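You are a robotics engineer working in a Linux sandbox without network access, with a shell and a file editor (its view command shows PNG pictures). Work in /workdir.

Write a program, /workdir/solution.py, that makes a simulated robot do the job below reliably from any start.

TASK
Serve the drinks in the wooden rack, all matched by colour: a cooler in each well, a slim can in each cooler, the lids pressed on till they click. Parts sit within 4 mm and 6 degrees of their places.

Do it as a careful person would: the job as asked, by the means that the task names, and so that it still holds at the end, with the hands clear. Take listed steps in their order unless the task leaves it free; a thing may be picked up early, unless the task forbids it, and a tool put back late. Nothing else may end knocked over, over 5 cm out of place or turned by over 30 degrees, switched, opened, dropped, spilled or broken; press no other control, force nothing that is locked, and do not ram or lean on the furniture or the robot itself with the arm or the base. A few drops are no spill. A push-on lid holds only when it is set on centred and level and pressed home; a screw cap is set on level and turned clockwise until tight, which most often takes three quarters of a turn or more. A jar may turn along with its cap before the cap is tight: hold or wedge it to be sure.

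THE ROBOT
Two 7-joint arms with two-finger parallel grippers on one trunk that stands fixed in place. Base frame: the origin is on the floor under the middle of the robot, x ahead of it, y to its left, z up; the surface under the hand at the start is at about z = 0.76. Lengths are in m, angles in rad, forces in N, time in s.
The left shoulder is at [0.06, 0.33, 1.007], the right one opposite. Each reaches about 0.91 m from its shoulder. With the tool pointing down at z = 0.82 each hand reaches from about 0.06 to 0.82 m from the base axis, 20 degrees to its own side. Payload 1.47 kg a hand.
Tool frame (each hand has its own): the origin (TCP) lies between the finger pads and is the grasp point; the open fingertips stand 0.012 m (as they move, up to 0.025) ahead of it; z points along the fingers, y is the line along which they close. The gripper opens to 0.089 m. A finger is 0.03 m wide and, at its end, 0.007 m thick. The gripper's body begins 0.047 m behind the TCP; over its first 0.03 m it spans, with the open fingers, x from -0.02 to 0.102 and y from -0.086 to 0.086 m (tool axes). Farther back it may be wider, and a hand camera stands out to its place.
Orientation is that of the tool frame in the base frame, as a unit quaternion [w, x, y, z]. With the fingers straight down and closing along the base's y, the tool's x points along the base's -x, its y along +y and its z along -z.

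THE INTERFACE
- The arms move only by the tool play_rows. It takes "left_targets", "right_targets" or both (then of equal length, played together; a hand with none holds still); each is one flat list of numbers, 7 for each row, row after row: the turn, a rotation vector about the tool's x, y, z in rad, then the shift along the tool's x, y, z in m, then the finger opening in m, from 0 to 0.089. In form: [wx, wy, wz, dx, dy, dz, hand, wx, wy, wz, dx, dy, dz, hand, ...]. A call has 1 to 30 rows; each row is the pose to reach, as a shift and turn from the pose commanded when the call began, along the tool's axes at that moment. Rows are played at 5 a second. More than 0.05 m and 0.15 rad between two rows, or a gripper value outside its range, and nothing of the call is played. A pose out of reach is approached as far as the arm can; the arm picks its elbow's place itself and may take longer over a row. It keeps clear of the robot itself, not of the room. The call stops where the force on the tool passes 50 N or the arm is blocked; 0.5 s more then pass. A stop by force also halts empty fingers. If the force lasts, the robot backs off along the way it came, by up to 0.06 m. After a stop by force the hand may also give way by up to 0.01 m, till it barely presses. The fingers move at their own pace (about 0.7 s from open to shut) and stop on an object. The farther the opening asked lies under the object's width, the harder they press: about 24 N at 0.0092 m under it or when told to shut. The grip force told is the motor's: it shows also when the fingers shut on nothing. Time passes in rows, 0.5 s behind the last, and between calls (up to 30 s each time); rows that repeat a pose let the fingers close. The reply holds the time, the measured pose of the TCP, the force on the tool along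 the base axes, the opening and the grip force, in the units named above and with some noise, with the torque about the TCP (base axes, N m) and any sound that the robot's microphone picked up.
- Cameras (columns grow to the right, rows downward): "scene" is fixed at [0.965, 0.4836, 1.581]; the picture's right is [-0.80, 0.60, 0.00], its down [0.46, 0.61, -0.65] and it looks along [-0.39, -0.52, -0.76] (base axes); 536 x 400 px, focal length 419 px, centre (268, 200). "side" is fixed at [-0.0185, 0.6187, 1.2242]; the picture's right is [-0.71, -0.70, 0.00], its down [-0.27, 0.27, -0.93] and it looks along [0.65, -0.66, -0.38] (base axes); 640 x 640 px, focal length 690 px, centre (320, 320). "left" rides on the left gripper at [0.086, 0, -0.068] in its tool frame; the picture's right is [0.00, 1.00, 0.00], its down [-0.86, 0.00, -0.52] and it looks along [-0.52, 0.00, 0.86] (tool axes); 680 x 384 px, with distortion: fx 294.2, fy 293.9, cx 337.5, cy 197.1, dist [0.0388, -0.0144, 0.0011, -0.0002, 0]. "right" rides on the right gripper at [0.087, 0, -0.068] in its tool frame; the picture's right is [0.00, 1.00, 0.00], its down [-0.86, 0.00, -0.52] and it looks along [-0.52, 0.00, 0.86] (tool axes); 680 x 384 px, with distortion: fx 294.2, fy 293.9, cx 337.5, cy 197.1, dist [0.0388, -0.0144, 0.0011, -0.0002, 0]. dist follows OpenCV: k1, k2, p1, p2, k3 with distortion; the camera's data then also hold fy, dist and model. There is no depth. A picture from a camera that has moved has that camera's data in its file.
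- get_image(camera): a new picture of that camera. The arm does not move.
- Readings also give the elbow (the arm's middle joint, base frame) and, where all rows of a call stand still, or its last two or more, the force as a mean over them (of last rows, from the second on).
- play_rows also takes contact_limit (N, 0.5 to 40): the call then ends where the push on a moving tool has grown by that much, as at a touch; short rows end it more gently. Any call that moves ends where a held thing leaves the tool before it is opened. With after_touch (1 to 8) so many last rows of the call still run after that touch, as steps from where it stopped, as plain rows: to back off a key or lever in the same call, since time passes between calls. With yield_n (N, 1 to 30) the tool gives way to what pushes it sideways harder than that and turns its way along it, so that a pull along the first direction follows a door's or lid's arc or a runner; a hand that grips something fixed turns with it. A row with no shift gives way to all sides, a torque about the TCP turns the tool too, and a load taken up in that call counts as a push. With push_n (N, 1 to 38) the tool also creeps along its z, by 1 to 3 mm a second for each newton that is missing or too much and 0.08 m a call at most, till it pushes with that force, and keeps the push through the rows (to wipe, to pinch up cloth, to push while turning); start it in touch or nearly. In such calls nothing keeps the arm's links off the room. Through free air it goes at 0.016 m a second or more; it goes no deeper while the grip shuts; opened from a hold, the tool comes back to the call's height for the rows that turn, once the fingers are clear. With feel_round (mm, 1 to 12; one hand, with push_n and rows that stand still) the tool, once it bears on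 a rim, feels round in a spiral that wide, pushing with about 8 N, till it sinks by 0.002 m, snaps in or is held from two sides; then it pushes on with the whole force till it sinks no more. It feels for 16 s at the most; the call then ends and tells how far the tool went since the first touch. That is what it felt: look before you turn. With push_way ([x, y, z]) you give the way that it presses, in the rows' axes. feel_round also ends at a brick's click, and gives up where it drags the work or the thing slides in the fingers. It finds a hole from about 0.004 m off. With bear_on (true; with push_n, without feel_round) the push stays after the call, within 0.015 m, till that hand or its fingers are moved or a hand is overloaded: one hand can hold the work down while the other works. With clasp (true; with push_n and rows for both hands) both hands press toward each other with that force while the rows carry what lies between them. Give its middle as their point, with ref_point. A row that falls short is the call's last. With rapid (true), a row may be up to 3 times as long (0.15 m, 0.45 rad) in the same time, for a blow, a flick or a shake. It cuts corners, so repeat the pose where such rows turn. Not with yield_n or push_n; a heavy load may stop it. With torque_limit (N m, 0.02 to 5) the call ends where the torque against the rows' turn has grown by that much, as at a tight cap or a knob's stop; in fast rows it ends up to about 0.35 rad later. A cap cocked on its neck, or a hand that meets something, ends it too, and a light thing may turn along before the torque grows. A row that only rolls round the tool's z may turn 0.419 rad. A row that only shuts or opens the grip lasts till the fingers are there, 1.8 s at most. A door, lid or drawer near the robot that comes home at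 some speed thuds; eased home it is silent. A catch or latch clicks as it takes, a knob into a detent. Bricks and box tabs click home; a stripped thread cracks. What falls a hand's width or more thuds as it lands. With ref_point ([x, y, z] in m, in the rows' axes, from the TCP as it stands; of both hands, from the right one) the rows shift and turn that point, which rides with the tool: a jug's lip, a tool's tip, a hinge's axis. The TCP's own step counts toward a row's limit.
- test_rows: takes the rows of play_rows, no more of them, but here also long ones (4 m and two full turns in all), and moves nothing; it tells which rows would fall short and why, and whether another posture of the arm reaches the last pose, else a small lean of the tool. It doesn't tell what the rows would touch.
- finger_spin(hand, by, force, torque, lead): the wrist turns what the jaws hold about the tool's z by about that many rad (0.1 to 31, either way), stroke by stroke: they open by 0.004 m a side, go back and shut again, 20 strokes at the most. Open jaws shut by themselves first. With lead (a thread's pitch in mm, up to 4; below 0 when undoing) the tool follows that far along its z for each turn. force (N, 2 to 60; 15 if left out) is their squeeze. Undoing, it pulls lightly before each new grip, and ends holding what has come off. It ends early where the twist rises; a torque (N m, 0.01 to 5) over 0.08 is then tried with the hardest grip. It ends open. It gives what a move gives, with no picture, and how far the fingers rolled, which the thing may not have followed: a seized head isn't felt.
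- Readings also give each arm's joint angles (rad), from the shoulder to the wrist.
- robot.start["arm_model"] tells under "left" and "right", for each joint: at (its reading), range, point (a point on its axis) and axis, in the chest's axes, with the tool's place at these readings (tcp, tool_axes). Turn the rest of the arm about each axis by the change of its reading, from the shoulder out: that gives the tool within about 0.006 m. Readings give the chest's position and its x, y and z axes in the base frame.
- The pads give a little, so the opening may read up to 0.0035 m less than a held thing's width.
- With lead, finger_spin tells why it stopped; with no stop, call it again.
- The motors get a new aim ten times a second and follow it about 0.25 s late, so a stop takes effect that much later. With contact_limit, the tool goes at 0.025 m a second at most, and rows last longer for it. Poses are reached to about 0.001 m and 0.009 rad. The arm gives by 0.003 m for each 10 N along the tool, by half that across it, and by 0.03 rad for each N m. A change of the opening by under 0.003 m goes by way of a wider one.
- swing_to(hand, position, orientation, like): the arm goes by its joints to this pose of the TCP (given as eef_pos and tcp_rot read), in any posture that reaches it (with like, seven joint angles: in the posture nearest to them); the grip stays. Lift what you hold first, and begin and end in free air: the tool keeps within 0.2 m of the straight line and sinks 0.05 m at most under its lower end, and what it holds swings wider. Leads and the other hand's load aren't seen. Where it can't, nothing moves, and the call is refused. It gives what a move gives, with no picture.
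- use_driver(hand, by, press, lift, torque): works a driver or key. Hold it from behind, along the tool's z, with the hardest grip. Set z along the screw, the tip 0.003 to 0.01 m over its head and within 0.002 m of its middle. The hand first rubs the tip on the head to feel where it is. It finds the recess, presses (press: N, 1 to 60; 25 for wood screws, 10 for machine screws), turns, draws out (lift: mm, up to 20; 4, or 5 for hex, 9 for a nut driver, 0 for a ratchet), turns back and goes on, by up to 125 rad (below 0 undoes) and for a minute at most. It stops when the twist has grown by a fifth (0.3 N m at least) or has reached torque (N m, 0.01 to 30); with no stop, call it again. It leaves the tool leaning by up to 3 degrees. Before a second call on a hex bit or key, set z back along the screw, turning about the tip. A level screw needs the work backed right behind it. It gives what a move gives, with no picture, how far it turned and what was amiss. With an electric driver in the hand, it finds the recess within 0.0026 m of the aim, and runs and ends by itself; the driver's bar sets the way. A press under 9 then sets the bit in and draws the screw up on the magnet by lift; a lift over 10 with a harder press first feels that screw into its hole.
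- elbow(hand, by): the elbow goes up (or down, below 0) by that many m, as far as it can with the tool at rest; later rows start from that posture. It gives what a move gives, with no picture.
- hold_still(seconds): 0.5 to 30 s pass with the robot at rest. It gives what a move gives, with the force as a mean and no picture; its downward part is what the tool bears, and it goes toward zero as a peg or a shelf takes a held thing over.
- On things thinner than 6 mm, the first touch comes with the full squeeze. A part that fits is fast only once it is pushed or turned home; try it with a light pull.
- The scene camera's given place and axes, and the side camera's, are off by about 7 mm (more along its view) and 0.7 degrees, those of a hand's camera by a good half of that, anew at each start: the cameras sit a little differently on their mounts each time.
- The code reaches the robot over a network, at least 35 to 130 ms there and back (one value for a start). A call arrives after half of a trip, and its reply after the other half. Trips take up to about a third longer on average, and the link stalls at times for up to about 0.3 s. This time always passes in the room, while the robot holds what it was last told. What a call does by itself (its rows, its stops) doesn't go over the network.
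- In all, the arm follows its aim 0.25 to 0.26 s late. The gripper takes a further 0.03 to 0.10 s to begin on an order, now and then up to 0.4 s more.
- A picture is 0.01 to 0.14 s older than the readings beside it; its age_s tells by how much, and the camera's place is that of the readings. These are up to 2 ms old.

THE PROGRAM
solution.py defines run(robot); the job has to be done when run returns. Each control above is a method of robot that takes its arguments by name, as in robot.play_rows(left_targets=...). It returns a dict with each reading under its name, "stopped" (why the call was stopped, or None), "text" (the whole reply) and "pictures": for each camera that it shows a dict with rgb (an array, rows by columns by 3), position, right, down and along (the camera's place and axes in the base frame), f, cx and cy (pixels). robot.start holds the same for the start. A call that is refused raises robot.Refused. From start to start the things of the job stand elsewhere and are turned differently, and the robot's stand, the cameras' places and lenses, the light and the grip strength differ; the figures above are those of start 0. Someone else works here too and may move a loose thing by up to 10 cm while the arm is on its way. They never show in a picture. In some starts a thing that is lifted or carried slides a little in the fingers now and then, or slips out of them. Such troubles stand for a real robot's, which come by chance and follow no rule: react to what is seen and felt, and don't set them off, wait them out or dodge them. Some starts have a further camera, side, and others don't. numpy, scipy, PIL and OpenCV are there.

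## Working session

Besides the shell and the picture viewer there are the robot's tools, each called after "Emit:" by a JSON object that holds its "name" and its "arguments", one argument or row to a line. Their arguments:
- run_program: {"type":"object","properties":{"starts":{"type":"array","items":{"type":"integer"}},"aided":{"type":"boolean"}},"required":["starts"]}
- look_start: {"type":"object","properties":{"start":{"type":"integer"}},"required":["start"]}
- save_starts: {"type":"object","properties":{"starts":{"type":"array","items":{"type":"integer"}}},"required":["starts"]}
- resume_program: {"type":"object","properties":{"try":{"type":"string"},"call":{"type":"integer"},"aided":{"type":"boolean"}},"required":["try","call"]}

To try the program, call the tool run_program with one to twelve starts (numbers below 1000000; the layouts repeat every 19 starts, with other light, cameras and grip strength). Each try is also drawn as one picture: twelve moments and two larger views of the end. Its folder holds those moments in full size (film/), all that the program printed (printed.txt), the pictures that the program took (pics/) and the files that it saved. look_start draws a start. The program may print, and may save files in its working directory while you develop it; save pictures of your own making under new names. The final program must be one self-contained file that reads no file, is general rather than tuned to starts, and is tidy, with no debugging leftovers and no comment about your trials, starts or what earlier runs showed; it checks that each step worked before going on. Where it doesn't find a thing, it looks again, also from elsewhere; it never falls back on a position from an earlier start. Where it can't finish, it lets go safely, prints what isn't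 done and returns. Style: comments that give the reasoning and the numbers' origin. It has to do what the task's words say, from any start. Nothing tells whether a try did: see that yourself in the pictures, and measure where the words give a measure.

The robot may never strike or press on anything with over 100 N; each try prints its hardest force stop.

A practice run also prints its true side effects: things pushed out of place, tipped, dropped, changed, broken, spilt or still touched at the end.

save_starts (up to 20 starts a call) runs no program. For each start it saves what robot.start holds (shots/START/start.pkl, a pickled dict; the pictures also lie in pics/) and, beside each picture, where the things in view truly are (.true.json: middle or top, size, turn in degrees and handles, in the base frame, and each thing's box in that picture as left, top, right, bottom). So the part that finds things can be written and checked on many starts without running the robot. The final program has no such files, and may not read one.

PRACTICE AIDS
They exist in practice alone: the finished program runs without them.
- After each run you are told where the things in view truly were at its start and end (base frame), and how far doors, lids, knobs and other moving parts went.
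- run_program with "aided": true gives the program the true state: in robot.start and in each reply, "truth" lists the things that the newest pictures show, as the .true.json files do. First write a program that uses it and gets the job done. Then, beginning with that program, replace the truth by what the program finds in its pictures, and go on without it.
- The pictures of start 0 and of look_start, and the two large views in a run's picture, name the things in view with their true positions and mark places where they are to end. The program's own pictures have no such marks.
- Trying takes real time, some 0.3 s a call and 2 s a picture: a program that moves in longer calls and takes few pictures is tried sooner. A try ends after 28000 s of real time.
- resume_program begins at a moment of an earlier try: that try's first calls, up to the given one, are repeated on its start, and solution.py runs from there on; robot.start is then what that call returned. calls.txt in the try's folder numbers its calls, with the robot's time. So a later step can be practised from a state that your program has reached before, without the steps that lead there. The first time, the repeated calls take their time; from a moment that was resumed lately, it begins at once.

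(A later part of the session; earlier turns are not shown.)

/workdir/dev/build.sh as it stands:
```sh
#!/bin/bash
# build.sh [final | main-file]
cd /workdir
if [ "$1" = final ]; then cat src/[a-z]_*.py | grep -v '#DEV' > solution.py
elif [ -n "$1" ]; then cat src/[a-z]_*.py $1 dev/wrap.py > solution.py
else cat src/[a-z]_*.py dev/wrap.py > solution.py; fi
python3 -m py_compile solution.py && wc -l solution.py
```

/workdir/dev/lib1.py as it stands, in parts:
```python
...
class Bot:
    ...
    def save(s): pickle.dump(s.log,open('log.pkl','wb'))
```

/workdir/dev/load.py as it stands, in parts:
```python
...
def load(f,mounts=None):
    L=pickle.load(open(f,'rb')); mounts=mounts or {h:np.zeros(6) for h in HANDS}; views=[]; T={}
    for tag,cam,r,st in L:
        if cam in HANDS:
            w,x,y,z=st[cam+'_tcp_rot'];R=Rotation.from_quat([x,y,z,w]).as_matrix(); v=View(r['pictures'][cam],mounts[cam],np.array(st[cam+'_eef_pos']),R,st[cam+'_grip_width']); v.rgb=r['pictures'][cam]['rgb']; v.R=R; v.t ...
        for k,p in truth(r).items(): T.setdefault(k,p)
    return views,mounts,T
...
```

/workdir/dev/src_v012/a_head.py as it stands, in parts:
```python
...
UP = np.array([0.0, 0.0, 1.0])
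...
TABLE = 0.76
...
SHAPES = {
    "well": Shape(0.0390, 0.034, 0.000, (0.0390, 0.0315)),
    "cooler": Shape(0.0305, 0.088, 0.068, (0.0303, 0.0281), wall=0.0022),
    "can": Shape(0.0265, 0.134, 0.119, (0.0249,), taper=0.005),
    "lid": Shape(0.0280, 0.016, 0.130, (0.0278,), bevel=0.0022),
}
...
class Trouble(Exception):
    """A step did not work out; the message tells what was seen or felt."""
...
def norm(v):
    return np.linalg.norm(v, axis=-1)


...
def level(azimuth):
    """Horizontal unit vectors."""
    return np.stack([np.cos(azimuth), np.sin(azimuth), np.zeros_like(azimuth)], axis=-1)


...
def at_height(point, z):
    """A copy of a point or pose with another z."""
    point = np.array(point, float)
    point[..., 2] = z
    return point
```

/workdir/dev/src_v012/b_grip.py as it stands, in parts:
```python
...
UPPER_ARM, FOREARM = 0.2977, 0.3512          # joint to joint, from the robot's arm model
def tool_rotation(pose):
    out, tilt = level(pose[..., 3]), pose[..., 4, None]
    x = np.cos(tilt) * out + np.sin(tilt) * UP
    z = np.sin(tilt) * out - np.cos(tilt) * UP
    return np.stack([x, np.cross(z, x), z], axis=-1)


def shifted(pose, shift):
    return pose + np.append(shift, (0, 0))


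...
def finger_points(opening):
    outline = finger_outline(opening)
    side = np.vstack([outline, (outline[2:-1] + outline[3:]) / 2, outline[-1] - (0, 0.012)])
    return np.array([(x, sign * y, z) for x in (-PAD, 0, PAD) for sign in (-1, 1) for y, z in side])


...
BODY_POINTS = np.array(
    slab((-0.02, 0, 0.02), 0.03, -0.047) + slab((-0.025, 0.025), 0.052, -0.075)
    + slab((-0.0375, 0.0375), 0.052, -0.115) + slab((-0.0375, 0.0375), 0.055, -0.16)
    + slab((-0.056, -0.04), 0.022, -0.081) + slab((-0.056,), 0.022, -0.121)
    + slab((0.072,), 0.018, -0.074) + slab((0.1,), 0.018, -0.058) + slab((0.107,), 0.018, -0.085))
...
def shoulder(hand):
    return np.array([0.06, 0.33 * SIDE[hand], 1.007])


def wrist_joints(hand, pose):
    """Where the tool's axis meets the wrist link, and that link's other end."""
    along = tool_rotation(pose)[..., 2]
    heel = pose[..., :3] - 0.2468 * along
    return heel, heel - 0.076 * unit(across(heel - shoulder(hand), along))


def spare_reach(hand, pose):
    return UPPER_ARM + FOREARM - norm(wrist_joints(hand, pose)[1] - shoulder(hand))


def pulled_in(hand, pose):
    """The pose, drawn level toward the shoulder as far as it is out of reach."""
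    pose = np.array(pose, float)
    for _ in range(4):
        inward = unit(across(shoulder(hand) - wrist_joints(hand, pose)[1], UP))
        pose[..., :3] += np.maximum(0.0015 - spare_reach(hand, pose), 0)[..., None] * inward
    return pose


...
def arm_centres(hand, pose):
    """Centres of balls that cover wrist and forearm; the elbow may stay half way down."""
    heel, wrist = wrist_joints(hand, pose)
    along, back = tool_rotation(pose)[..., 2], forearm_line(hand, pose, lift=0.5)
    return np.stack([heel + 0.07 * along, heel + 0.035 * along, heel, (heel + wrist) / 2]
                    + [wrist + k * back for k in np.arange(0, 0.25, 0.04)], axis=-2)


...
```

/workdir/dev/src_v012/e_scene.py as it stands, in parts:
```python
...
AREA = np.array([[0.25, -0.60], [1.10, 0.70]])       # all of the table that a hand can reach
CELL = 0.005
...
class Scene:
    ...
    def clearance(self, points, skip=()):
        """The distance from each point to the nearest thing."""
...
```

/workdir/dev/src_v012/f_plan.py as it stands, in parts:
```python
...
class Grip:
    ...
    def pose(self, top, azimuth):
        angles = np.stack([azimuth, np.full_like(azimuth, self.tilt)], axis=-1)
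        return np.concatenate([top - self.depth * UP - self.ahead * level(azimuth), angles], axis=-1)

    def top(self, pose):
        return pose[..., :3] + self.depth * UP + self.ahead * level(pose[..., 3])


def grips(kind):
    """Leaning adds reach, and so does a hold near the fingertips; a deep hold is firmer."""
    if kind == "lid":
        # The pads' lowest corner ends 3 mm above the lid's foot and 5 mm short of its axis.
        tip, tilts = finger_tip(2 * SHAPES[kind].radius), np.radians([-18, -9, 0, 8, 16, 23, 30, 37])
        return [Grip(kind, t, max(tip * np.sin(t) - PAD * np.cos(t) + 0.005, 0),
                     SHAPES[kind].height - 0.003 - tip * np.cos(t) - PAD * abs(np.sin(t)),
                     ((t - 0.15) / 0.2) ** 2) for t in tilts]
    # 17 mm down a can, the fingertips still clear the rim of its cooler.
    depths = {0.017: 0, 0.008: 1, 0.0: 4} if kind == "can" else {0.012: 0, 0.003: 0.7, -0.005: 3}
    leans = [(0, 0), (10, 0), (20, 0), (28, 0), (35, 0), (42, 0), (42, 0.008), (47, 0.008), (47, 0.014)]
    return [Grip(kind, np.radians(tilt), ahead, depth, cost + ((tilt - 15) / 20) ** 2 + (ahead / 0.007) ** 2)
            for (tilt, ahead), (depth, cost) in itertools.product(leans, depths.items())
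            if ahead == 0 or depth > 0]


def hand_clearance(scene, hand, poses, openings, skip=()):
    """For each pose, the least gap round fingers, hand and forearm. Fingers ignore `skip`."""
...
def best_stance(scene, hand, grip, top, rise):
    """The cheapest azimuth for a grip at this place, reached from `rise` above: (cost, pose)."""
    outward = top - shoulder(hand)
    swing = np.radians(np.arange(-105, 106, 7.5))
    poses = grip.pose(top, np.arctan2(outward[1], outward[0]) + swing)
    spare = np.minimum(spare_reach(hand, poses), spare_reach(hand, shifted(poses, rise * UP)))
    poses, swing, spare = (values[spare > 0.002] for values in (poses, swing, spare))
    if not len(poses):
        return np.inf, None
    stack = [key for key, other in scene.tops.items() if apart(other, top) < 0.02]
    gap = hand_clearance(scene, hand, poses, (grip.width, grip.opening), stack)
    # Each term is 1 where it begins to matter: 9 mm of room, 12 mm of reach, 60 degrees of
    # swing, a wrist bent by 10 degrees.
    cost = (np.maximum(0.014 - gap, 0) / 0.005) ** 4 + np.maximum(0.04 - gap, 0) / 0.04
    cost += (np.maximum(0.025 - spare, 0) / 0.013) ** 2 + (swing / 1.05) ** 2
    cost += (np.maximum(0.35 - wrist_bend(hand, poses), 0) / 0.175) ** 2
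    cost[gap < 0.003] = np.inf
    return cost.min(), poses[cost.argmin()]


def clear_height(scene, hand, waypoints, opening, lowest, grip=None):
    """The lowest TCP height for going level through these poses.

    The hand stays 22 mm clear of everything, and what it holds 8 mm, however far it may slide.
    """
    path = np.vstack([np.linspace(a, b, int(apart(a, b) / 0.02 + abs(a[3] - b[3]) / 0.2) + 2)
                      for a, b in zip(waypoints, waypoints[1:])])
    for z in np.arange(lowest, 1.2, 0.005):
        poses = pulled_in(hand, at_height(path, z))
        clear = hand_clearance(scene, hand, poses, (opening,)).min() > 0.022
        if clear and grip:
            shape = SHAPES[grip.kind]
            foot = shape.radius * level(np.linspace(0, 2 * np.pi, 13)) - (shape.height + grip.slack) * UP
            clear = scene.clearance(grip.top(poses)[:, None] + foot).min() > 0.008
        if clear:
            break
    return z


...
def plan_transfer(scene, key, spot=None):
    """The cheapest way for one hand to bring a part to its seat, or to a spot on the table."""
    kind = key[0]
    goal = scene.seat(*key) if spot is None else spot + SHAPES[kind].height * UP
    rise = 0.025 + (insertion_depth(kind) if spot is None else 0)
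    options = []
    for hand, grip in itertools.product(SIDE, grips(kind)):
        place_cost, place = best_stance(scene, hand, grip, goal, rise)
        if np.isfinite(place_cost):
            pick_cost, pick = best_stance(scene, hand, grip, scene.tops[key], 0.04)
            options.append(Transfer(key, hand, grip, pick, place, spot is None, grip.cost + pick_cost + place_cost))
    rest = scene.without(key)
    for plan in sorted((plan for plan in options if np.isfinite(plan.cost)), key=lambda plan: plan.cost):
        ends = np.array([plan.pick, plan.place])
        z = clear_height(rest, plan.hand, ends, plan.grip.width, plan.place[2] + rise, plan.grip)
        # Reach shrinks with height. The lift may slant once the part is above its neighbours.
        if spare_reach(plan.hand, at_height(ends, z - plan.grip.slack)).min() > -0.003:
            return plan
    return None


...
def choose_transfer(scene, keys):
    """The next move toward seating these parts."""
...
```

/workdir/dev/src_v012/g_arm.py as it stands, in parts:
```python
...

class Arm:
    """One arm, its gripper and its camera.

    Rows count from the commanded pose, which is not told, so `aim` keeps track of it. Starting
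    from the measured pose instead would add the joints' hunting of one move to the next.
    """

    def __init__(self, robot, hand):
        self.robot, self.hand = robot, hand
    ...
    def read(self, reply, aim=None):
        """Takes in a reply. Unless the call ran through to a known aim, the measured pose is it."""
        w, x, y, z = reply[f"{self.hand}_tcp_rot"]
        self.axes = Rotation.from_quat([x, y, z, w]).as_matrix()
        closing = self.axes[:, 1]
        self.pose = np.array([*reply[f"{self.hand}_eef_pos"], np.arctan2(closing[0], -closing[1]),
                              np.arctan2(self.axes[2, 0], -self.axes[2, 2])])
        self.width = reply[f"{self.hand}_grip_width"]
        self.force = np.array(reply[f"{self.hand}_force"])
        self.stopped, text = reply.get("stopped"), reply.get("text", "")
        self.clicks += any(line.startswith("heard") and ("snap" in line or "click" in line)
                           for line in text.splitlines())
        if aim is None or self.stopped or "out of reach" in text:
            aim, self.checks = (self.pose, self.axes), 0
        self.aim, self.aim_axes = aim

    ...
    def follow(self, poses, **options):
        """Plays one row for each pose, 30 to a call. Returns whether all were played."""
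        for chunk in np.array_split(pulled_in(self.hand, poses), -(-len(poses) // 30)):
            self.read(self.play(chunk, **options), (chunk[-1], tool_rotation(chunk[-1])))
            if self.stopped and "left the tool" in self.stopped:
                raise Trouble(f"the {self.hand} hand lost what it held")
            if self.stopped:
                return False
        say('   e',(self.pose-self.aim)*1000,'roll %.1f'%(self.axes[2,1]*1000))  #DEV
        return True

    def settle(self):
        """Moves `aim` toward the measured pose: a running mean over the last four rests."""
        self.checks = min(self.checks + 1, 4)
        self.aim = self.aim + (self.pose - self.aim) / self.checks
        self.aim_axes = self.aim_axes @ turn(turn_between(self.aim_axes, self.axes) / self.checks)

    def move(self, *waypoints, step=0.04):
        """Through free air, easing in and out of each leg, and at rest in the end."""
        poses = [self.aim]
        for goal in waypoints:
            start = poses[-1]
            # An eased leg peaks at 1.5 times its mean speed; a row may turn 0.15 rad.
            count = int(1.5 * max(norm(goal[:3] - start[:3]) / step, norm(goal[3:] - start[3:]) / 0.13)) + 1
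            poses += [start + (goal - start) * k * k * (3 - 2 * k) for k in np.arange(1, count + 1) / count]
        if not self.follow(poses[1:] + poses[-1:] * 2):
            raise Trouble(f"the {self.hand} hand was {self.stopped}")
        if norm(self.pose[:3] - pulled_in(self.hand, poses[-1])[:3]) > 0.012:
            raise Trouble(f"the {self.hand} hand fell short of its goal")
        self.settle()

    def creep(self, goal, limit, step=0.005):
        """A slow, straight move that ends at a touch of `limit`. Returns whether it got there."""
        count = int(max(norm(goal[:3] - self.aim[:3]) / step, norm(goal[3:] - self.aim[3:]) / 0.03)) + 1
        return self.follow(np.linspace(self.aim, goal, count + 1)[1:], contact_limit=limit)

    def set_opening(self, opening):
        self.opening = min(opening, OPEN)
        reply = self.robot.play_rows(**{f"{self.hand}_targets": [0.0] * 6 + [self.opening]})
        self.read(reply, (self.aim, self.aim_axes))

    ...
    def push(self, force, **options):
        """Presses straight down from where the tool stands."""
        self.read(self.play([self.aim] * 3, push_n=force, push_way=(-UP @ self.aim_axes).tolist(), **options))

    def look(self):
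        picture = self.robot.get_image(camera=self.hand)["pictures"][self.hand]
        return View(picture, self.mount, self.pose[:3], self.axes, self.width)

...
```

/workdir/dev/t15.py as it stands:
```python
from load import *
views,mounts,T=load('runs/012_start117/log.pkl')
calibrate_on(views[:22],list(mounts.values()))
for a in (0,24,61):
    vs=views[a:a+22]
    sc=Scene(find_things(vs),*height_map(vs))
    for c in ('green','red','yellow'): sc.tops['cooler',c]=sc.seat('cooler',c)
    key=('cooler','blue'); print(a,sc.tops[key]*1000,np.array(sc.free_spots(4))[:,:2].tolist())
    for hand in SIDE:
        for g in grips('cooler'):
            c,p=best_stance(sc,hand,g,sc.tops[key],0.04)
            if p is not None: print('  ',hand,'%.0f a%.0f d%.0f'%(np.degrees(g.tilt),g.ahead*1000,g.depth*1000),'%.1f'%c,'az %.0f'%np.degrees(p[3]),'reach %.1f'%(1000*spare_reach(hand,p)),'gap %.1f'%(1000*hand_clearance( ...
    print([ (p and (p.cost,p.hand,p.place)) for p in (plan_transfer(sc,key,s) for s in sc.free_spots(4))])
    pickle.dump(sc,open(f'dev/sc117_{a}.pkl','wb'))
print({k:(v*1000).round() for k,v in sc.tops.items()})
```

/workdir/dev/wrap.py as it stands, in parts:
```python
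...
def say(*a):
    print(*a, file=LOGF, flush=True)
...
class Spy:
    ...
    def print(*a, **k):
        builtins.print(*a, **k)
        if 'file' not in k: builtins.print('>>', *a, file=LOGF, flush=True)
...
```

```bash
cd /workdir; python3 - <<'E'
import re
def sub(f,a,b):
    s=open(f).read(); assert s.count(a)==1,(f,a,s.count(a)); open(f,'w').write(s.replace(a,b))
sub('src/b_grip.py','''def spare_reach(hand, pose):
    return UPPER_ARM + FOREARM - norm(wrist_joints(hand, pose)[1] - shoulder(hand))
''','''def spare_reach(hand, pose):
    """A straight elbow stalls, so the last 5 mm of the arm's length are left unused."""
    return UPPER_ARM + FOREARM - 0.005 - norm(wrist_joints(hand, pose)[1] - shoulder(hand))
''')
sub('src/b_grip.py','np.maximum(0.0015 - spare_reach(hand, pose), 0)','np.maximum(-spare_reach(hand, pose), 0)')
sub('src/f_plan.py','values[spare > 0.002]','values[spare > 0]')
sub('src/f_plan.py','(np.maximum(0.025 - spare, 0) / 0.013) ** 2','(np.maximum(0.02 - spare, 0) / 0.012) ** 2')
sub('src/f_plan.py','9 mm of room, 12 mm of reach','9 mm of room, 8 mm of reach')
sub('src/f_plan.py','leans = [(0, 0), (10, 0), (20, 0), (28, 0), (35, 0), (42, 0), (42, 0.008), (47, 0.008), (47, 0.014)]',
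 'leans = [(0, 0), (10, 0), (20, 0), (28, 0), (35, 0), (42, 0), (48, 0), (48, 0.008), (54, 0.008), (54, 0.014)]')
sub('src/f_plan.py','''def clear_height(scene''','''def load_clearance(scene, grip, poses, slid=0.0):
    """For each pose, the gap round the foot of the held part."""
    shape = SHAPES[grip.kind]
    foot = shape.radius * level(np.linspace(0, 2 * np.pi, 13)) - (shape.height + slid) * UP
    return scene.clearance(grip.top(poses)[:, None] + foot).min(axis=1)


def clear_height(scene''')
sub('src/f_plan.py','''        clear = hand_clearance(scene, hand, poses, (opening,)).min() > 0.022
        if clear and grip:
            shape = SHAPES[grip.kind]
            foot = shape.radius * level(np.linspace(0, 2 * np.pi, 13)) - (shape.height + grip.slack) * UP
            clear = scene.clearance(grip.top(poses)[:, None] + foot).min() > 0.008
        if clear:
            break
''','''        if hand_clearance(scene, hand, poses, (opening,)).min() > 0.022 and (
                not grip or load_clearance(scene, grip, poses, grip.slack).min() > 0.008):
            break
''')
sub('src/f_plan.py','''        # Reach shrinks with height. The lift may slant once the part is above its neighbours.
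        if spare_reach(plan.hand, at_height(ends, z - plan.grip.slack)).min() > -0.003:
            return plan
''','''        # Reach shrinks with height, so the way up or down may slant toward the neighbours.
        shafts = np.linspace(ends, at_height(ends, z), 16).reshape(-1, 5)
        slanted = pulled_in(plan.hand, shafts[spare_reach(plan.hand, shafts) < 0])
        if np.all(load_clearance(rest, plan.grip, slanted) > 0.008):
            return plan
''')
E
python3 dev/t5.py; python3 dev/t15.py 2>&1 | cut -c1-200 | head -40
```

```text
0 bco:R20 gco:L42 rco:L20 yco:L42 bca:R20 gca:R28 rca:R10 yca:R10 gli:R23 rli:L23 yli:L30 bli:L16>0.50,0.00 bli:R16 18s
1 bco:R20 gco:L42 rco:R10 yco:L28 bca:R20 gca:R28 yca:R10 rca:R10 gli:R23 rli:L23 yli:L30 bli:L8>0.50,0.00 bli:R16 18s
2 gco:R20 bco:R10 rco:R10 yco:L42 gca:R20 bca:R20 yca:R10 rca:R10 gli:R16 bli:R30 rli:L23 yli:L37(c9 g15 a6 d-13 r147) 15s
3 gco:R20 rco:R10 yco:R20 bca:L10>0.40,0.00 bco:L54(c9 g10 a8 d12 r0)>0.48,0.11 bco:R20 bca:R20 gca:R20 yca:R10 rca:R10 gli:R16 bli:R23 rli:R23 yli:R37(c9 g15 a6 d-13 r4) 33s
4 gco:L28 rco:L10 yco:L20 bco:L35(c10 g9 a0 d-5 r13) gca:L28 bca:R28 rca:L10 yca:R20 gli:L23 rli:L8 yli:L23 bli:L37(c7 g27 a6 d-13 r257) 14s
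5 gco:R20 rco:R10 bco:R42 yco:R20(c5 g8 a0 d3 r14) bca:R20 gca:R28 yca:R10 rca:R10 gli:R23 bli:R30 rli:L30 yli:L-18(c7 g20 a0 d-12 r21)>0.50,0.00 yli:R8 14s
6 bco:R10 gco:R28 rco:R10 yco:R48 gca:R20 bca:R20 yca:R10 rca:R10 gli:R16 bli:R23 rli:R30 yli:L16>0.50,0.00 yli:R8 17s
7 gco:R20 rco:L20 bco:R48 yco:R20 gca:R20 bca:R20 yca:R10 rca:R10 gli:R16 rli:L23 bli:R30 yli:L37(c9 g14 a6 d-13 r121) 15s
8 bco:R10 gco:R20 rco:R10 yco:R20 gca:R20 bca:R20 yca:R10 rca:R10 gli:R16 bli:R23 rli:R30 yli:R37(c10 g15 a6 d-13 r0) 14s
9 bco:R20 rco:R10 gco:R20 yco:R20 bca:R20 gca:R28 yca:R10 rca:R10 gli:R30 bli:R30 rli:L23 yli:L37(c10 g15 a6 d-13 r134) 13s
10 bco:R20 gco:R20 rco:R10 yco:R20(c4 g8 a0 d3 r49) bca:R20 gca:R20 yca:R10 rca:R10 gli:R23 bli:R23 rli:R23 yli:R37(c8 g25 a6 d-13 r7) 13s
11 gco:R20 rco:L28 bco:R48 yco:R20 bca:R20 gca:R20 yca:R10 rca:R10 gli:R23 bli:R30 rli:L30 yli:L23>0.50,0.00 yli:R8 15s
12 gco:R20 rco:R10 bco:R42 yco:R20(c7 g8 a0 d3 r5) bca:R20 gca:R28 yca:R10 rca:R10 gli:R23 rli:L23 bli:R37(c7 g15 a6 d-13 r14) yli:L37(c10 g15 a6 d-13 r134) 18s
13 bco:R20 gco:R28 rco:R10 yco:R42 bca:R20 gca:R28 yca:R10 rca:R10 gli:R23 bli:R30 rli:L30 yli:L37(c10 g15 a6 d-13 r131) 15s
14 gco:R20 rco:R10 yco:R20 bco:R48(c8 g20 a8 d3 r5) bca:R20 gca:R28 yca:R10 rca:R10 gli:R23 bli:R37(c7 g13 a6 d-13 r16) rli:L30 yli:L-9>0.50,0.00 yli:R8 14s
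15 bco:R20 gco:L42 rco:L20 yco:L28 gca:R28 bca:R20 yca:R10 rca:R10 rli:L23 gli:L37(c8 g16 a6 d-13 r360) yli:L30 bli:L8>0.50,0.00 bli:R16 15s
16 gco:R20 bco:R20 rco:R10 yco:R20 bca:R20 gca:R28 rca:R10 yca:R10 gli:R23 bli:R30 rli:L30 yli:L37(c9 g15 a6 d-13 r135) 14s
17 gco:L42 rco:L20 yco:L28 bco:L48>0.48,-0.11 bco:R20 bca:R20 gca:R28 yca:R10 rca:R10 gli:R23 rli:L23 yli:L30 bli:L8>0.50,0.00 bli:R16 15s
18 bco:R20 gco:L42 rco:L20 yco:L42 gca:R28 bca:R20 yca:R10 rca:R10 gli:R23 rli:L23 yli:L30 bli:L16>0.50,0.00 bli:R16 14s
0 [886.72  12.62 847.4 ] [[0.40000000000000013, 5.551115123125783e-16], [0.4500000000000002, 5.551115123125783e-16], [0.4500000000000002, 0.0500000000000006], [0.40000000000000013, 0.0500000000000006]
   left 54 a8 d12 inf az -36 reach 0.7 gap 0.0
   left 54 a8 d3 inf az -36 reach 1.7 gap 0.0
   left 54 a14 d12 inf az -44 reach 0.2 gap 0.0
   left 54 a14 d3 inf az -44 reach 1.1 gap 0.0
   right 54 a14 d12 inf az 15 reach 0.3 gap -24.9
   right 54 a14 d3 inf az 15 reach 1.4 gap -16.0
[None, None, None, None]
24 [886.63  12.44 847.6 ] [[0.40000000000000013, 5.551115123125783e-16], [0.4500000000000002, 5.551115123125783e-16], [0.3500000000000001, 5.551115123125783e-16], [0.4500000000000002, 0.05000000000000
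   left 54 a8 d12 inf az -36 reach 0.7 gap 0.0
   left 54 a8 d3 inf az -36 reach 1.7 gap 0.0
   left 54 a14 d12 inf az -44 reach 0.2 gap 0.0
   left 54 a14 d3 inf az -44 reach 1.1 gap 0.0
   right 54 a14 d12 inf az 15 reach 0.5 gap -24.8
   right 54 a14 d3 inf az 15 reach 1.6 gap -15.9
[None, None, None, None]
61 [886.94  12.37 847.6 ] [[0.40000000000000013, 5.551115123125783e-16], [0.4500000000000002, 5.551115123125783e-16], [0.3500000000000001, 5.551115123125783e-16], [0.44000000000000017, 0.0500000000000
   left 54 a8 d12 3.6 az -36 reach 0.4 gap 11.2
   left 54 a8 d3 3.3 az -36 reach 1.4 gap 11.2
   left 54 a14 d12 6.1 az -36 reach 6.1 gap 7.1
   left 54 a14 d3 5.9 az -36 reach 7.1 gap 7.1
   right 54 a14 d12 inf az 15 reach 0.2 gap -24.6
   right 54 a14 d3 inf az 15 reach 1.3 gap -15.7
[(np.float64(8.729231036015486), 'left', array([ 0.39,  0.01,  0.84, -0.77,  0.94])), (np.float64(9.038645034485505), 'left', array([ 0.44,  0.  ,  0.84, -0.18,  0.94])), (np.float64(8.729231036015486
{('well', 'blue'): array([ 787., -282.,  794.]), ('well', 'red'): array([ 692., -184.,  795.]), ('well', 'yellow'): array([ 690., -280.,  794.]), ('well', 'green'): array([ 788., -186.,  795.]), ('coo
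```

```bash
cd /workdir; diff -r dev/src_v012 src | head -70; cat > dev/t16.py <<'E'
from load import *
from PIL import Image
ims=[]
for a in (0,24,61):
    sc=pickle.load(open(f'dev/sc117_{a}.pkl','rb'))
    im=np.clip((sc.clutter-TABLE)/0.19,0,1); im=cv2.applyColorMap((im*255).astype(np.uint8),cv2.COLORMAP_TURBO)[...,::-1].copy()
    im=cv2.resize(im,None,fx=4,fy=4,interpolation=cv2.INTER_NEAREST)
    def px(p): return (int((p[1]-AREA[0,1])/CELL*4),int((p[0]-AREA[0,0])/CELL*4))
    for k,t in sc.tops.items(): cv2.circle(im,px(t),int(SHAPES[k[0]].radius/CELL*4),(255,255,255),1)
    g=[g for g in grips('cooler') if abs(np.degrees(g.tilt)-54)<1][0]; p=g.pose(sc.tops['cooler','blue'],np.radians(-36.0))
    for name_,pts,sk in (('fing',p[:3]+finger_points(g.opening)@tool_rotation(p).T,[('cooler','blue')]),('body',p[:3]+BODY_POINTS@tool_rotation(p).T,()),('arm',arm_centres('left',p),())):
        c=sc.clearance(pts,sk); print(a,name_,c.min()*1000,pts[c.argmin()]*1000)
        for q in pts: cv2.circle(im,px(q),1,(255,0,255),-1)
    ims.append(im[200:,200:900][::-1,::-1])
Image.fromarray(np.hstack(ims)).save('dev/a.png')
E
python3 dev/t16.py
```

```text
diff -r dev/src_v012/b_grip.py src/b_grip.py
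75c75,76
<     return UPPER_ARM + FOREARM - norm(wrist_joints(hand, pose)[1] - shoulder(hand))
---
>     """A straight elbow stalls, so the last 5 mm of the arm's length are left unused."""
>     return UPPER_ARM + FOREARM - 0.005 - norm(wrist_joints(hand, pose)[1] - shoulder(hand))
83c84
<         pose[..., :3] += np.maximum(0.0015 - spare_reach(hand, pose), 0)[..., None] * inward
---
>         pose[..., :3] += np.maximum(-spare_reach(hand, pose), 0)[..., None] * inward
diff -r dev/src_v012/f_plan.py src/f_plan.py
45c45
<     leans = [(0, 0), (10, 0), (20, 0), (28, 0), (35, 0), (42, 0), (42, 0.008), (47, 0.008), (47, 0.014)]
---
>     leans = [(0, 0), (10, 0), (20, 0), (28, 0), (35, 0), (42, 0), (48, 0), (48, 0.008), (54, 0.008), (54, 0.014)]
67c67
<     poses, swing, spare = (values[spare > 0.002] for values in (poses, swing, spare))
---
>     poses, swing, spare = (values[spare > 0] for values in (poses, swing, spare))
72c72
<     # Each term is 1 where it begins to matter: 9 mm of room, 12 mm of reach, 60 degrees of
---
>     # Each term is 1 where it begins to matter: 9 mm of room, 8 mm of reach, 60 degrees of
75c75
<     cost += (np.maximum(0.025 - spare, 0) / 0.013) ** 2 + (swing / 1.05) ** 2
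---
>     cost += (np.maximum(0.02 - spare, 0) / 0.012) ** 2 + (swing / 1.05) ** 2
80a81,87
> def load_clearance(scene, grip, poses, slid=0.0):
>     """For each pose, the gap round the foot of the held part."""
>     shape = SHAPES[grip.kind]
>     foot = shape.radius * level(np.linspace(0, 2 * np.pi, 13)) - (shape.height + slid) * UP
>     return scene.clearance(grip.top(poses)[:, None] + foot).min(axis=1)
> 
> 
90,95c97,98
<         clear = hand_clearance(scene, hand, poses, (opening,)).min() > 0.022
<         if clear and grip:
<             shape = SHAPES[grip.kind]
<             foot = shape.radius * level(np.linspace(0, 2 * np.pi, 13)) - (shape.height + grip.slack) * UP
<             clear = scene.clearance(grip.top(poses)[:, None] + foot).min() > 0.008
<         if clear:
---
>         if hand_clearance(scene, hand, poses, (opening,)).min() > 0.022 and (
>                 not grip or load_clearance(scene, grip, poses, grip.slack).min() > 0.008):
131,132c134,137
<         # Reach shrinks with height. The lift may slant once the part is above its neighbours.
<         if spare_reach(plan.hand, at_height(ends, z - plan.grip.slack)).min() > -0.003:
---
>         # Reach shrinks with height, so the way up or down may slant toward the neighbours.
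>         shafts = np.linspace(ends, at_height(ends, z), 16).reshape(-1, 5)
>         slanted = pulled_in(plan.hand, shafts[spare_reach(plan.hand, shafts) < 0])
>         if np.all(load_clearance(rest, plan.grip, slanted) > 0.008):
0 fing 0.0 [875.7  123.29 864.78]
0 body 0.0 [849.83 103.7  859.25]
0 arm 85.13231088232594 [664.22 123.76 928.62]
24 fing 0.0 [883.47 117.4  857.93]
24 body 0.0 [849.75 103.52 859.46]
24 arm 84.69569148132759 [664.15 123.62 928.81]
61 fing 11.180339887498949 [875.93 123.04 864.98]
61 body 11.180339887498949 [817.94 126.79 872.86]
61 arm 85.01773679577276 [664.46 123.55 928.81]
```

View /workdir/dev/a.png

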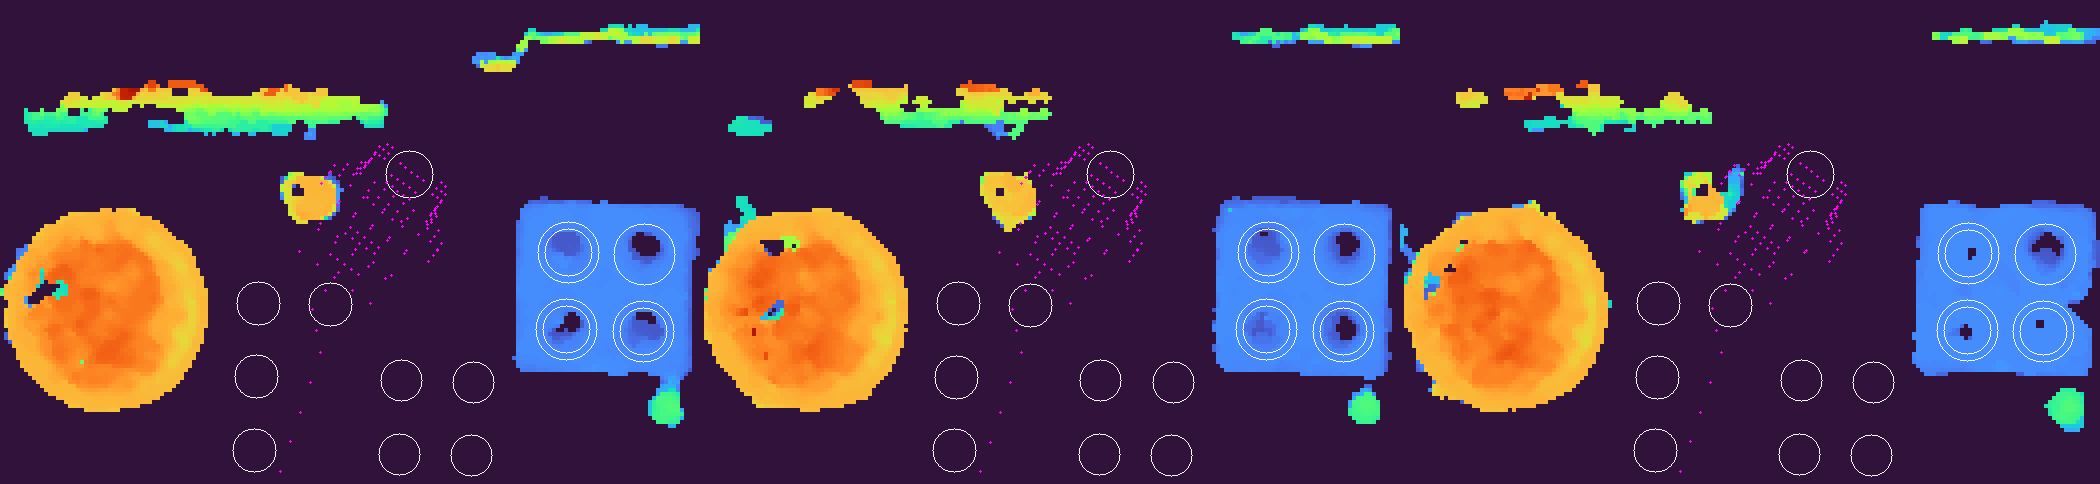

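```bash
cd /workdir; cat > dev/ed.py <<'E'
def sub(f,a,b):
    f='/workdir/src/'+f if '/' not in f else f
    s=open(f).read(); assert s.count(a)==1,(f,a,s.count(a)); open(f,'w').write(s.replace(a,b))
E
cd dev; python3 - <<'E'
from ed import sub
sub('b_grip.py','''    """A straight elbow stalls, so the last 5 mm of the arm's length are left unused."""
    return UPPER_ARM + FOREARM - 0.005 - norm(''','''    return UPPER_ARM + FOREARM - norm(''')
sub('b_grip.py','''def pulled_in(hand, pose):
    """The pose, drawn level toward the shoulder as far as it is out of reach."""''','''def pulled_in(hand, pose, spare=0.006):
    """The pose, drawn level toward the shoulder till it is in reach. A straight elbow is slow."""''')
sub('b_grip.py','np.maximum(-spare_reach(hand, pose), 0)','np.maximum(spare - spare_reach(hand, pose), 0)')
sub('f_plan.py','values[spare > 0]','values[spare > 0.002]')
sub('f_plan.py','(np.maximum(0.02 - spare, 0) / 0.012) ** 2','(np.maximum(0.025 - spare, 0) / 0.013) ** 2')
sub('f_plan.py','9 mm of room, 8 mm of reach','9 mm of room, 12 mm of reach')
sub('f_plan.py','leans = [(0, 0), (10, 0), (20, 0), (28, 0), (35, 0), (42, 0), (48, 0), (48, 0.008), (54, 0.008), (54, 0.014)]',
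 '''leans = [(tilt, 0) for tilt in (0, 10, 20, 28, 35, 42)]
    leans += [(42, 0.008), (47, 0.008), (47, 0.014), (54, 0.014)]''')
sub('g_arm.py','''        self.stopped, text = reply.get("stopped"), reply.get("text", "")
''','''        text = reply.get("text", "")
        self.stopped = reply.get("stopped") or (STRETCHED if "out of reach" in text else None)
''')
sub('g_arm.py','if aim is None or self.stopped or "out of reach" in text:','if aim is None or self.stopped:')
sub('g_arm.py','np.array_split(pulled_in(self.hand, poses), -(-len(poses) // 30))','np.array_split(poses, -(-len(poses) // 30))')
sub('g_arm.py','''class Arm:''','''STRETCHED = "at the end of its reach"


class Arm:''')
sub('g_arm.py','''        poses = [self.aim]
        for goal in waypoints:
            start = poses[-1]
            # An eased leg peaks at 1.5 times its mean speed; a row may turn 0.15 rad.
            count = int(1.5 * max(norm(goal[:3] - start[:3]) / step, norm(goal[3:] - start[3:]) / 0.13)) + 1
            poses += [start + (goal - start) * k * k * (3 - 2 * k) for k in np.arange(1, count + 1) / count]
        if not self.follow(poses[1:] + poses[-1:] * 2):
            raise Trouble(f"the {self.hand} hand was {self.stopped}")
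        if norm(self.pose[:3] - pulled_in(self.hand, poses[-1])[:3]) > 0.012:
            raise Trouble(f"the {self.hand} hand fell short of its goal")
        self.settle()
''','''        for spare in (0.006, 0.015):
            if self.follow(pulled_in(self.hand, eased([self.aim, *waypoints], step), spare)):
                return self.settle()
            if self.stopped != STRETCHED:
                break
        raise Trouble(f"the {self.hand} hand was {self.stopped}")
''')
sub('g_arm.py','''STRETCHED = "at the end of its reach"
''','''STRETCHED = "at the end of its reach"


def eased(waypoints, step):
    """Rows that ease in and out of each leg, and stand still in the end."""
    poses = []
    for start, goal in zip(waypoints, waypoints[1:]):
        # An eased leg peaks at 1.5 times its mean speed; a row may turn 0.15 rad.
        way = goal - start
        count = int(1.5 * max(norm(way[:3]) / step, norm(way[3:]) / 0.13)) + 1
        poses += [start + way * k * k * (3 - 2 * k) for k in np.arange(1, count + 1) / count]
    return poses + poses[-1:] * 2
''')
sub('g_arm.py','"""Through free air, easing in and out of each leg, and at rest in the end."""','"""Through free air. If the arm stalls at full stretch, it goes again, further in."""')
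sub('g_arm.py','''        return self.follow(np.linspace(self.aim, goal, count + 1)[1:], contact_limit=limit)''',
'''        poses = pulled_in(self.hand, np.linspace(self.aim, goal, count + 1)[1:], spare=0.0015)
        return self.follow(poses, contact_limit=limit)''')
sub('g_arm.py','''push_way=(-UP @ self.aim_axes).tolist(), **options))
''','''push_way=(-UP @ self.aim_axes).tolist(), **options))
        # A push leaves the commanded pose a centimetre off the tool. A touch makes them one again.
        if not self.stopped:
            self.creep(shifted(self.aim, -0.003 * UP), 2, step=0.001)
''')
E
cd ..; python3 dev/t5.py 3 14 17 8; cat > dev/t15.py <<'E'
from load import *
for a in (0,24,61):
    sc=pickle.load(open(f'dev/sc117_{a}.pkl','rb'))
    p=choose_transfer(sc,[('cooler','blue')]); print(a,p.key,p.hand,p.grip,p.cost,p.pick,p.place)
E
python3 dev/t15.py; grep -n "push_n" runs/012_start117/log.txt runs/012_start112/log.txt | cut -c1-80
```

```text
3 gco:R20 rco:R10 yco:R20 bco:L47(c12 g10 a14 d3 r2)>0.39,0.01 bco:R10 gca:R20 bca:R20 yca:R10 rca:R10 gli:R16 bli:R23 rli:R23 yli:R37(c9 g15 a6 d-13 r9) 12s
14 gco:R20 rco:R10 yco:R20 bco:R47(c8 g24 a8 d3 r8) bca:R20 gca:R28 yca:R10 rca:R10 gli:R23 bli:R37(c7 g13 a6 d-13 r21) rli:L30 yli:L-9>0.50,0.00 yli:R8 12s
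17 gco:L42 rco:L20 yco:L28 bco:R47(c12 g13 a14 d3 r3) bca:R20 gca:R28 yca:R10 rca:R10 gli:R23 rli:L23 yli:L30 bli:L8>0.50,0.00 bli:R16 12s
8 bco:R10 gco:R20 rco:R10 yco:R20 gca:R20 bca:R20 yca:R10 rca:R10 gli:R16 bli:R23 rli:R30 yli:R37(c10 g15 a6 d-13 r5) 11s
0 ('cooler', 'blue') left Grip(kind='cooler', tilt=np.float64(0.8203047484373349), ahead=0.014, depth=0.003, cost=7.260000000000001) 11.44300294531173 [ 0.87  0.01  0.84 -0.1   0.82] [ 0.39  0.01  0.84 -0.77  0.82]
24 ('cooler', 'blue') left Grip(kind='cooler', tilt=np.float64(0.8203047484373349), ahead=0.014, depth=0.003, cost=7.260000000000001) 14.787430432276512 [ 0.87  0.01  0.84 -0.1   0.82] [ 0.39  0.01  0.84 -0.77  0.82]
61 ('cooler', 'blue') left Grip(kind='cooler', tilt=np.float64(0.8203047484373349), ahead=0.014, depth=0.003, cost=7.260000000000001) 10.186772722717826 [ 0.87  0.02  0.84 -0.24  0.82] [ 0.39  0.01  0.84 -0.77  0.82]
runs/012_start117/log.txt:182:115 R 3 t262 [ 786.5 -186.8  848.3] az13 t20.6 F [
runs/012_start117/log.txt:247:150 R 3 t353 [ 694.2 -282.8  860.5] az8 t20.6 F [-
runs/012_start117/log.txt:384:233 R 3 t567 [ 787.6 -280.9  849.3] az5 t9.4 F [-0
runs/012_start112/log.txt:357:200 R 3 t422 [795.4 -81.4 938.3] az18 t24.1 F [-2.
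```

```bash
cd /workdir; cat > dev/m_push.py <<'E'


def run(robot):
    arm = Arm(robot, "right")
    arm.opening = round(arm.width - 0.011, 3)
    say(arm.pose * 1000, arm.width)
    if abs(arm.pose[0] - 0.734) < 0.003:
        arm.opening = 0.049
        arm.move(at_height(arm.aim, 1.018), np.array([0.62, -0.22, 1.018, 0.2, arm.aim[4]]), step=0.03)
        return
    lid = arm.pose[2] > 0.92
    arm.opening = 0.044 if lid else 0.049
    arm.push(20) if lid else arm.push(12, feel_round=4)
    arm.set_opening(0.07 if lid else 0.075)
    arm.creep(shifted(arm.aim, 0.033 * UP), 8)
    arm.move(shifted(arm.aim, 0.03 * UP))
E
dev/build.sh dev/m_push.py
```

```text
1380 solution.py
```

Emit:
{"name": "resume_program", "arguments": {
  "try": "runs/012_start117",
  "call": 149,
  "aided": true
}}

```text
start 117: the program ran to its end; ended at 359 s after 5 calls; force stops 0; side effects: none; picture: runs/013_start117/film.png
truly, at the start (base frame, m): drinks rack middle [0.739, -0.232, 0.777], turned -91.0 degrees; red can cooler middle [0.54, 0.116, 0.809], turned -91.0 degrees; slim red can middle [0.627, -0.066, 0.832], turned -111.0 degrees; yellow can cooler middle [0.721, 0.021, 0.809], turned -91.0 degrees; slim yellow can middle [0.537, 0.026, 0.832], turned -97.0 degrees; green can cooler middle [0.632, 0.114, 0.809], turned -91.0 degrees; slim green can middle [0.535, -0.064, 0.832], turned -83.0 degrees; blue can cooler middle [0.887, 0.012, 0.804], turned 170.0 degrees; slim blue can middle [0.629, 0.024, 0.832], turned -69.0 degrees; red can lid middle [0.724, 0.111, 0.773], turned -91.0 degrees; yellow can lid middle [0.726, 0.201, 0.773], turned -91.0 degrees; green can lid middle [0.542, 0.206, 0.773], turned -91.0 degrees; blue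 can lid middle [0.634, 0.204, 0.773], turned -91.0 degrees; salt shaker middle [0.59, -0.31, 0.804], turned -90.0 degrees; serving tray middle [0.631, 0.069, 0.764], turned -91.0 degrees; tumbler middle [0.61, -0.45, 0.806], turned -90.0 degrees
truly, at the end (base frame, m): drinks rack middle [0.739, -0.233, 0.777], turned -91.0 degrees; red can cooler middle [0.693, -0.184, 0.818], turned -148.0 degrees; slim red can middle [0.627, -0.066, 0.832], turned -111.0 degrees; yellow can cooler middle [0.691, -0.281, 0.818], turned -122.0 degrees; slim yellow can middle [0.537, 0.026, 0.832], turned -97.0 degrees; green can cooler middle [0.788, -0.187, 0.818], turned -68.0 degrees; slim green can middle [0.535, -0.064, 0.832], turned -83.0 degrees; blue can cooler middle [0.887, 0.012, 0.804], turned 170.0 degrees; slim blue can middle [0.629, 0.024, 0.832], turned -69.0 degrees; red can lid middle [0.724, 0.111, 0.773], turned -91.0 degrees; yellow can lid middle [0.726, 0.201, 0.773], turned -91.0 degrees; green can lid middle [0.542, 0.206, 0.773], turned -91.0 degrees; blue can lid middle [0.634, 0.204, 0.773], turned -91.0 degrees; salt shaker middle [0.59, -0.31, 0.804], turned -90.0 degrees; tumbler middle [0.61, -0.45, 0.806], turned -90.0 degrees; popcorn scoop middle [0.78, -0.47, 0.781], turned -82.0 degrees
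truly, parts that move: orange can ring pull turns from 0 (shut) to 100 (open) degrees: -0 at the start, -0 to -0 on the way, -0 at the end; cassette slot flap turns from 0 (shut) to 90 (open) degrees: -0 at the start, -0 to -0 on the way, -0 at the end; sound switch slides from 0 (shut) to 7 (open) mm: 0 at the start, 0 to 0 on the way, 0 at the end; repeat switch slides from 0 (shut) to 7 (open) mm: 0 at the start, 0 to 0 on the way, 0 at the end
```

Emit:
{"name": "resume_program", "arguments": {
  "try": "runs/012_start112",
  "call": 199,
  "aided": true
}}

```text
start 112: the program ran to its end; ended at 428 s after 5 calls; force stops 0; side effects: none; picture: runs/014_start112/film.png
truly, at the start (base frame, m): drinks rack middle [0.745, -0.13, 0.777], turned -90.0 degrees; red can cooler middle [0.563, 0.205, 0.809], turned -90.0 degrees; slim red can middle [0.655, 0.025, 0.832], turned -110.0 degrees; yellow can cooler middle [0.747, 0.115, 0.809], turned -90.0 degrees; slim yellow can middle [0.563, 0.115, 0.832], turned -96.0 degrees; green can cooler middle [0.655, 0.205, 0.809], turned -90.0 degrees; slim green can middle [0.545, 0.014, 0.832], turned 70.0 degrees; blue can cooler middle [0.877, 0.025, 0.804], turned 162.0 degrees; slim blue can middle [0.655, 0.115, 0.832], turned -68.0 degrees; red can lid middle [0.747, 0.205, 0.773], turned -90.0 degrees; yellow can lid middle [0.747, 0.295, 0.773], turned -90.0 degrees; green can lid middle [0.552, 0.299, 0.773], turned 89.0 degrees; blue can lid middle [0.655, 0.295, 0.773], turned -90.0 degrees; salt shaker middle [0.59, -0.21, 0.804], turned -90.0 degrees; serving tray middle [0.655, 0.16, 0.764], turned -90.0 degrees; tumbler middle [0.61, -0.35, 0.806], turned -90.0 degrees
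truly, at the end (base frame, m): drinks rack middle [0.745, -0.13, 0.777], turned -90.0 degrees; red can cooler middle [0.697, -0.082, 0.818], turned -85.0 degrees; slim red can middle [0.697, -0.082, 0.846], turned -105.0 degrees; yellow can cooler middle [0.698, -0.179, 0.818], turned -88.0 degrees; slim yellow can middle [0.698, -0.18, 0.846], turned -125.0 degrees; green can cooler middle [0.793, -0.082, 0.818], turned -70.0 degrees; slim green can middle [0.793, -0.082, 0.846], turned 16.0 degrees; blue can cooler middle [0.793, -0.179, 0.818], turned 128.0 degrees; slim blue can middle [0.793, -0.18, 0.846], turned -101.0 degrees; red can lid middle [0.75, 0.201, 0.773], turned -90.0 degrees; yellow can lid middle [0.751, 0.291, 0.773], turned -91.0 degrees; green can lid middle [0.793, -0.082, 0.916], turned 54.0 degrees; blue can lid middle [0.659, 0.292, 0.773], turned -91.0 degrees; salt shaker middle [0.59, -0.21, 0.804], turned -90.0 degrees; sound switch middle [0.988, 0.183, 0.971], slid to 0.0 (shut 0.0, open 0.007); repeat switch middle [0.988, 0.183, 0.948], slid to 0.0 (shut 0.0, open 0.007)
truly, parts that move: orange can ring pull turns from 0 (shut) to 100 (open) degrees: -0 at the start, -0 to -0 on the way, -0 at the end; selector fifth input button slides from 0 (shut) to 3 (open) mm: -0 at the start, -0 to -0 on the way, -0 at the end; selector sixth input button slides from 0 (shut) to 3 (open) mm: -0 at the start, -0 to -0 on the way, -0 at the end; cassette slot flap turns from 0 (shut) to 90 (open) degrees: -0 at the start, -0 to -0 on the way, -0 at the end; sound switch slides from 0 (shut) to 7 (open) mm: 0 at the start, 0 to 0 on the way, 0 at the end; repeat switch slides from 0 (shut) to 7 (open) mm: 0 at the start, 0 to 0 on the way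, 0 at the end; key lock switch slides from 0 (shut) to 7 (open) mm: 0 at the start, 0 to 0 on the way, 0 at the end
```

Emit:
{"name": "resume_program", "arguments": {
  "try": "runs/012_start111",
  "call": 107,
  "aided": true
}}

```text
start 111: the program ran to its end; ended at 235 s after 1 calls; force stops 0; side effects: drinks yellow cooler is still touched; picture: runs/015_start111/film.png
truly, at the start (base frame, m): drinks rack middle [0.743, -0.184, 0.777], turned -94.0 degrees; red can cooler middle [0.549, 0.162, 0.809], turned -90.0 degrees; slim red can middle [0.641, -0.018, 0.832], turned -110.0 degrees; yellow can cooler middle [0.733, 0.072, 0.809], turned -90.0 degrees; slim yellow can middle [0.541, 0.058, 0.832], turned -5.0 degrees; green can cooler middle [0.641, 0.162, 0.809], turned -90.0 degrees; slim green can middle [0.556, -0.025, 0.832], turned 89.0 degrees; blue can cooler middle [0.733, -0.018, 0.809], turned -90.0 degrees; slim blue can middle [0.641, 0.072, 0.832], turned -68.0 degrees; red can lid middle [0.733, 0.162, 0.773], turned -90.0 degrees; yellow can lid middle [0.733, 0.252, 0.773], turned -90.0 degrees; green can lid middle [0.549, 0.252, 0.773], turned -90.0 degrees; blue can lid middle [0.641, 0.252, 0.773], turned -90.0 degrees; salt shaker middle [0.59, -0.26, 0.804], turned -90.0 degrees; serving tray middle [0.641, 0.117, 0.764], turned -90.0 degrees
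truly, at the end (base frame, m): drinks rack middle [0.743, -0.184, 0.777], turned -94.0 degrees; red can cooler middle [0.699, -0.133, 0.818], turned -148.0 degrees; slim red can middle [0.641, -0.018, 0.832], turned -110.0 degrees; yellow can cooler middle [0.619, -0.221, 0.981], turned -117.0 degrees; slim yellow can middle [0.541, 0.058, 0.832], turned -5.0 degrees; green can cooler middle [0.795, -0.139, 0.818], turned -123.0 degrees; slim green can middle [0.556, -0.025, 0.832], turned 89.0 degrees; blue can cooler middle [0.787, -0.235, 0.818], turned -130.0 degrees; slim blue can middle [0.641, 0.072, 0.832], turned -68.0 degrees; red can lid middle [0.733, 0.162, 0.773], turned -90.0 degrees; yellow can lid middle [0.733, 0.252, 0.773], turned -90.0 degrees; green can lid middle [0.549, 0.252, 0.773], turned -90.0 degrees; blue can lid middle [0.641, 0.252, 0.773], turned -90.0 degrees; salt shaker middle [0.59, -0.26, 0.804], turned -90.0 degrees; tumbler middle [0.61, -0.4, 0.806], turned -90.0 degrees; popcorn scoop middle [0.78, -0.42, 0.781], turned -82.0 degrees
truly, parts that move: orange can ring pull turns from 0 (shut) to 100 (open) degrees: -0 at the start, -0 to -0 on the way, -0 at the end; recorder eject button slides from 0 (shut) to 2 (open) mm: -0 at the start, -0 to -0 on the way, -0 at the end; cassette slot flap turns from 0 (shut) to 90 (open) degrees: -0 at the start, -0 to -0 on the way, -0 at the end; sound switch slides from 0 (shut) to 7 (open) mm: 0 at the start, 0 to 0 on the way, 0 at the end; repeat switch slides from 0 (shut) to 7 (open) mm: 0 at the start, 0 to 0 on the way, 0 at the end
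```

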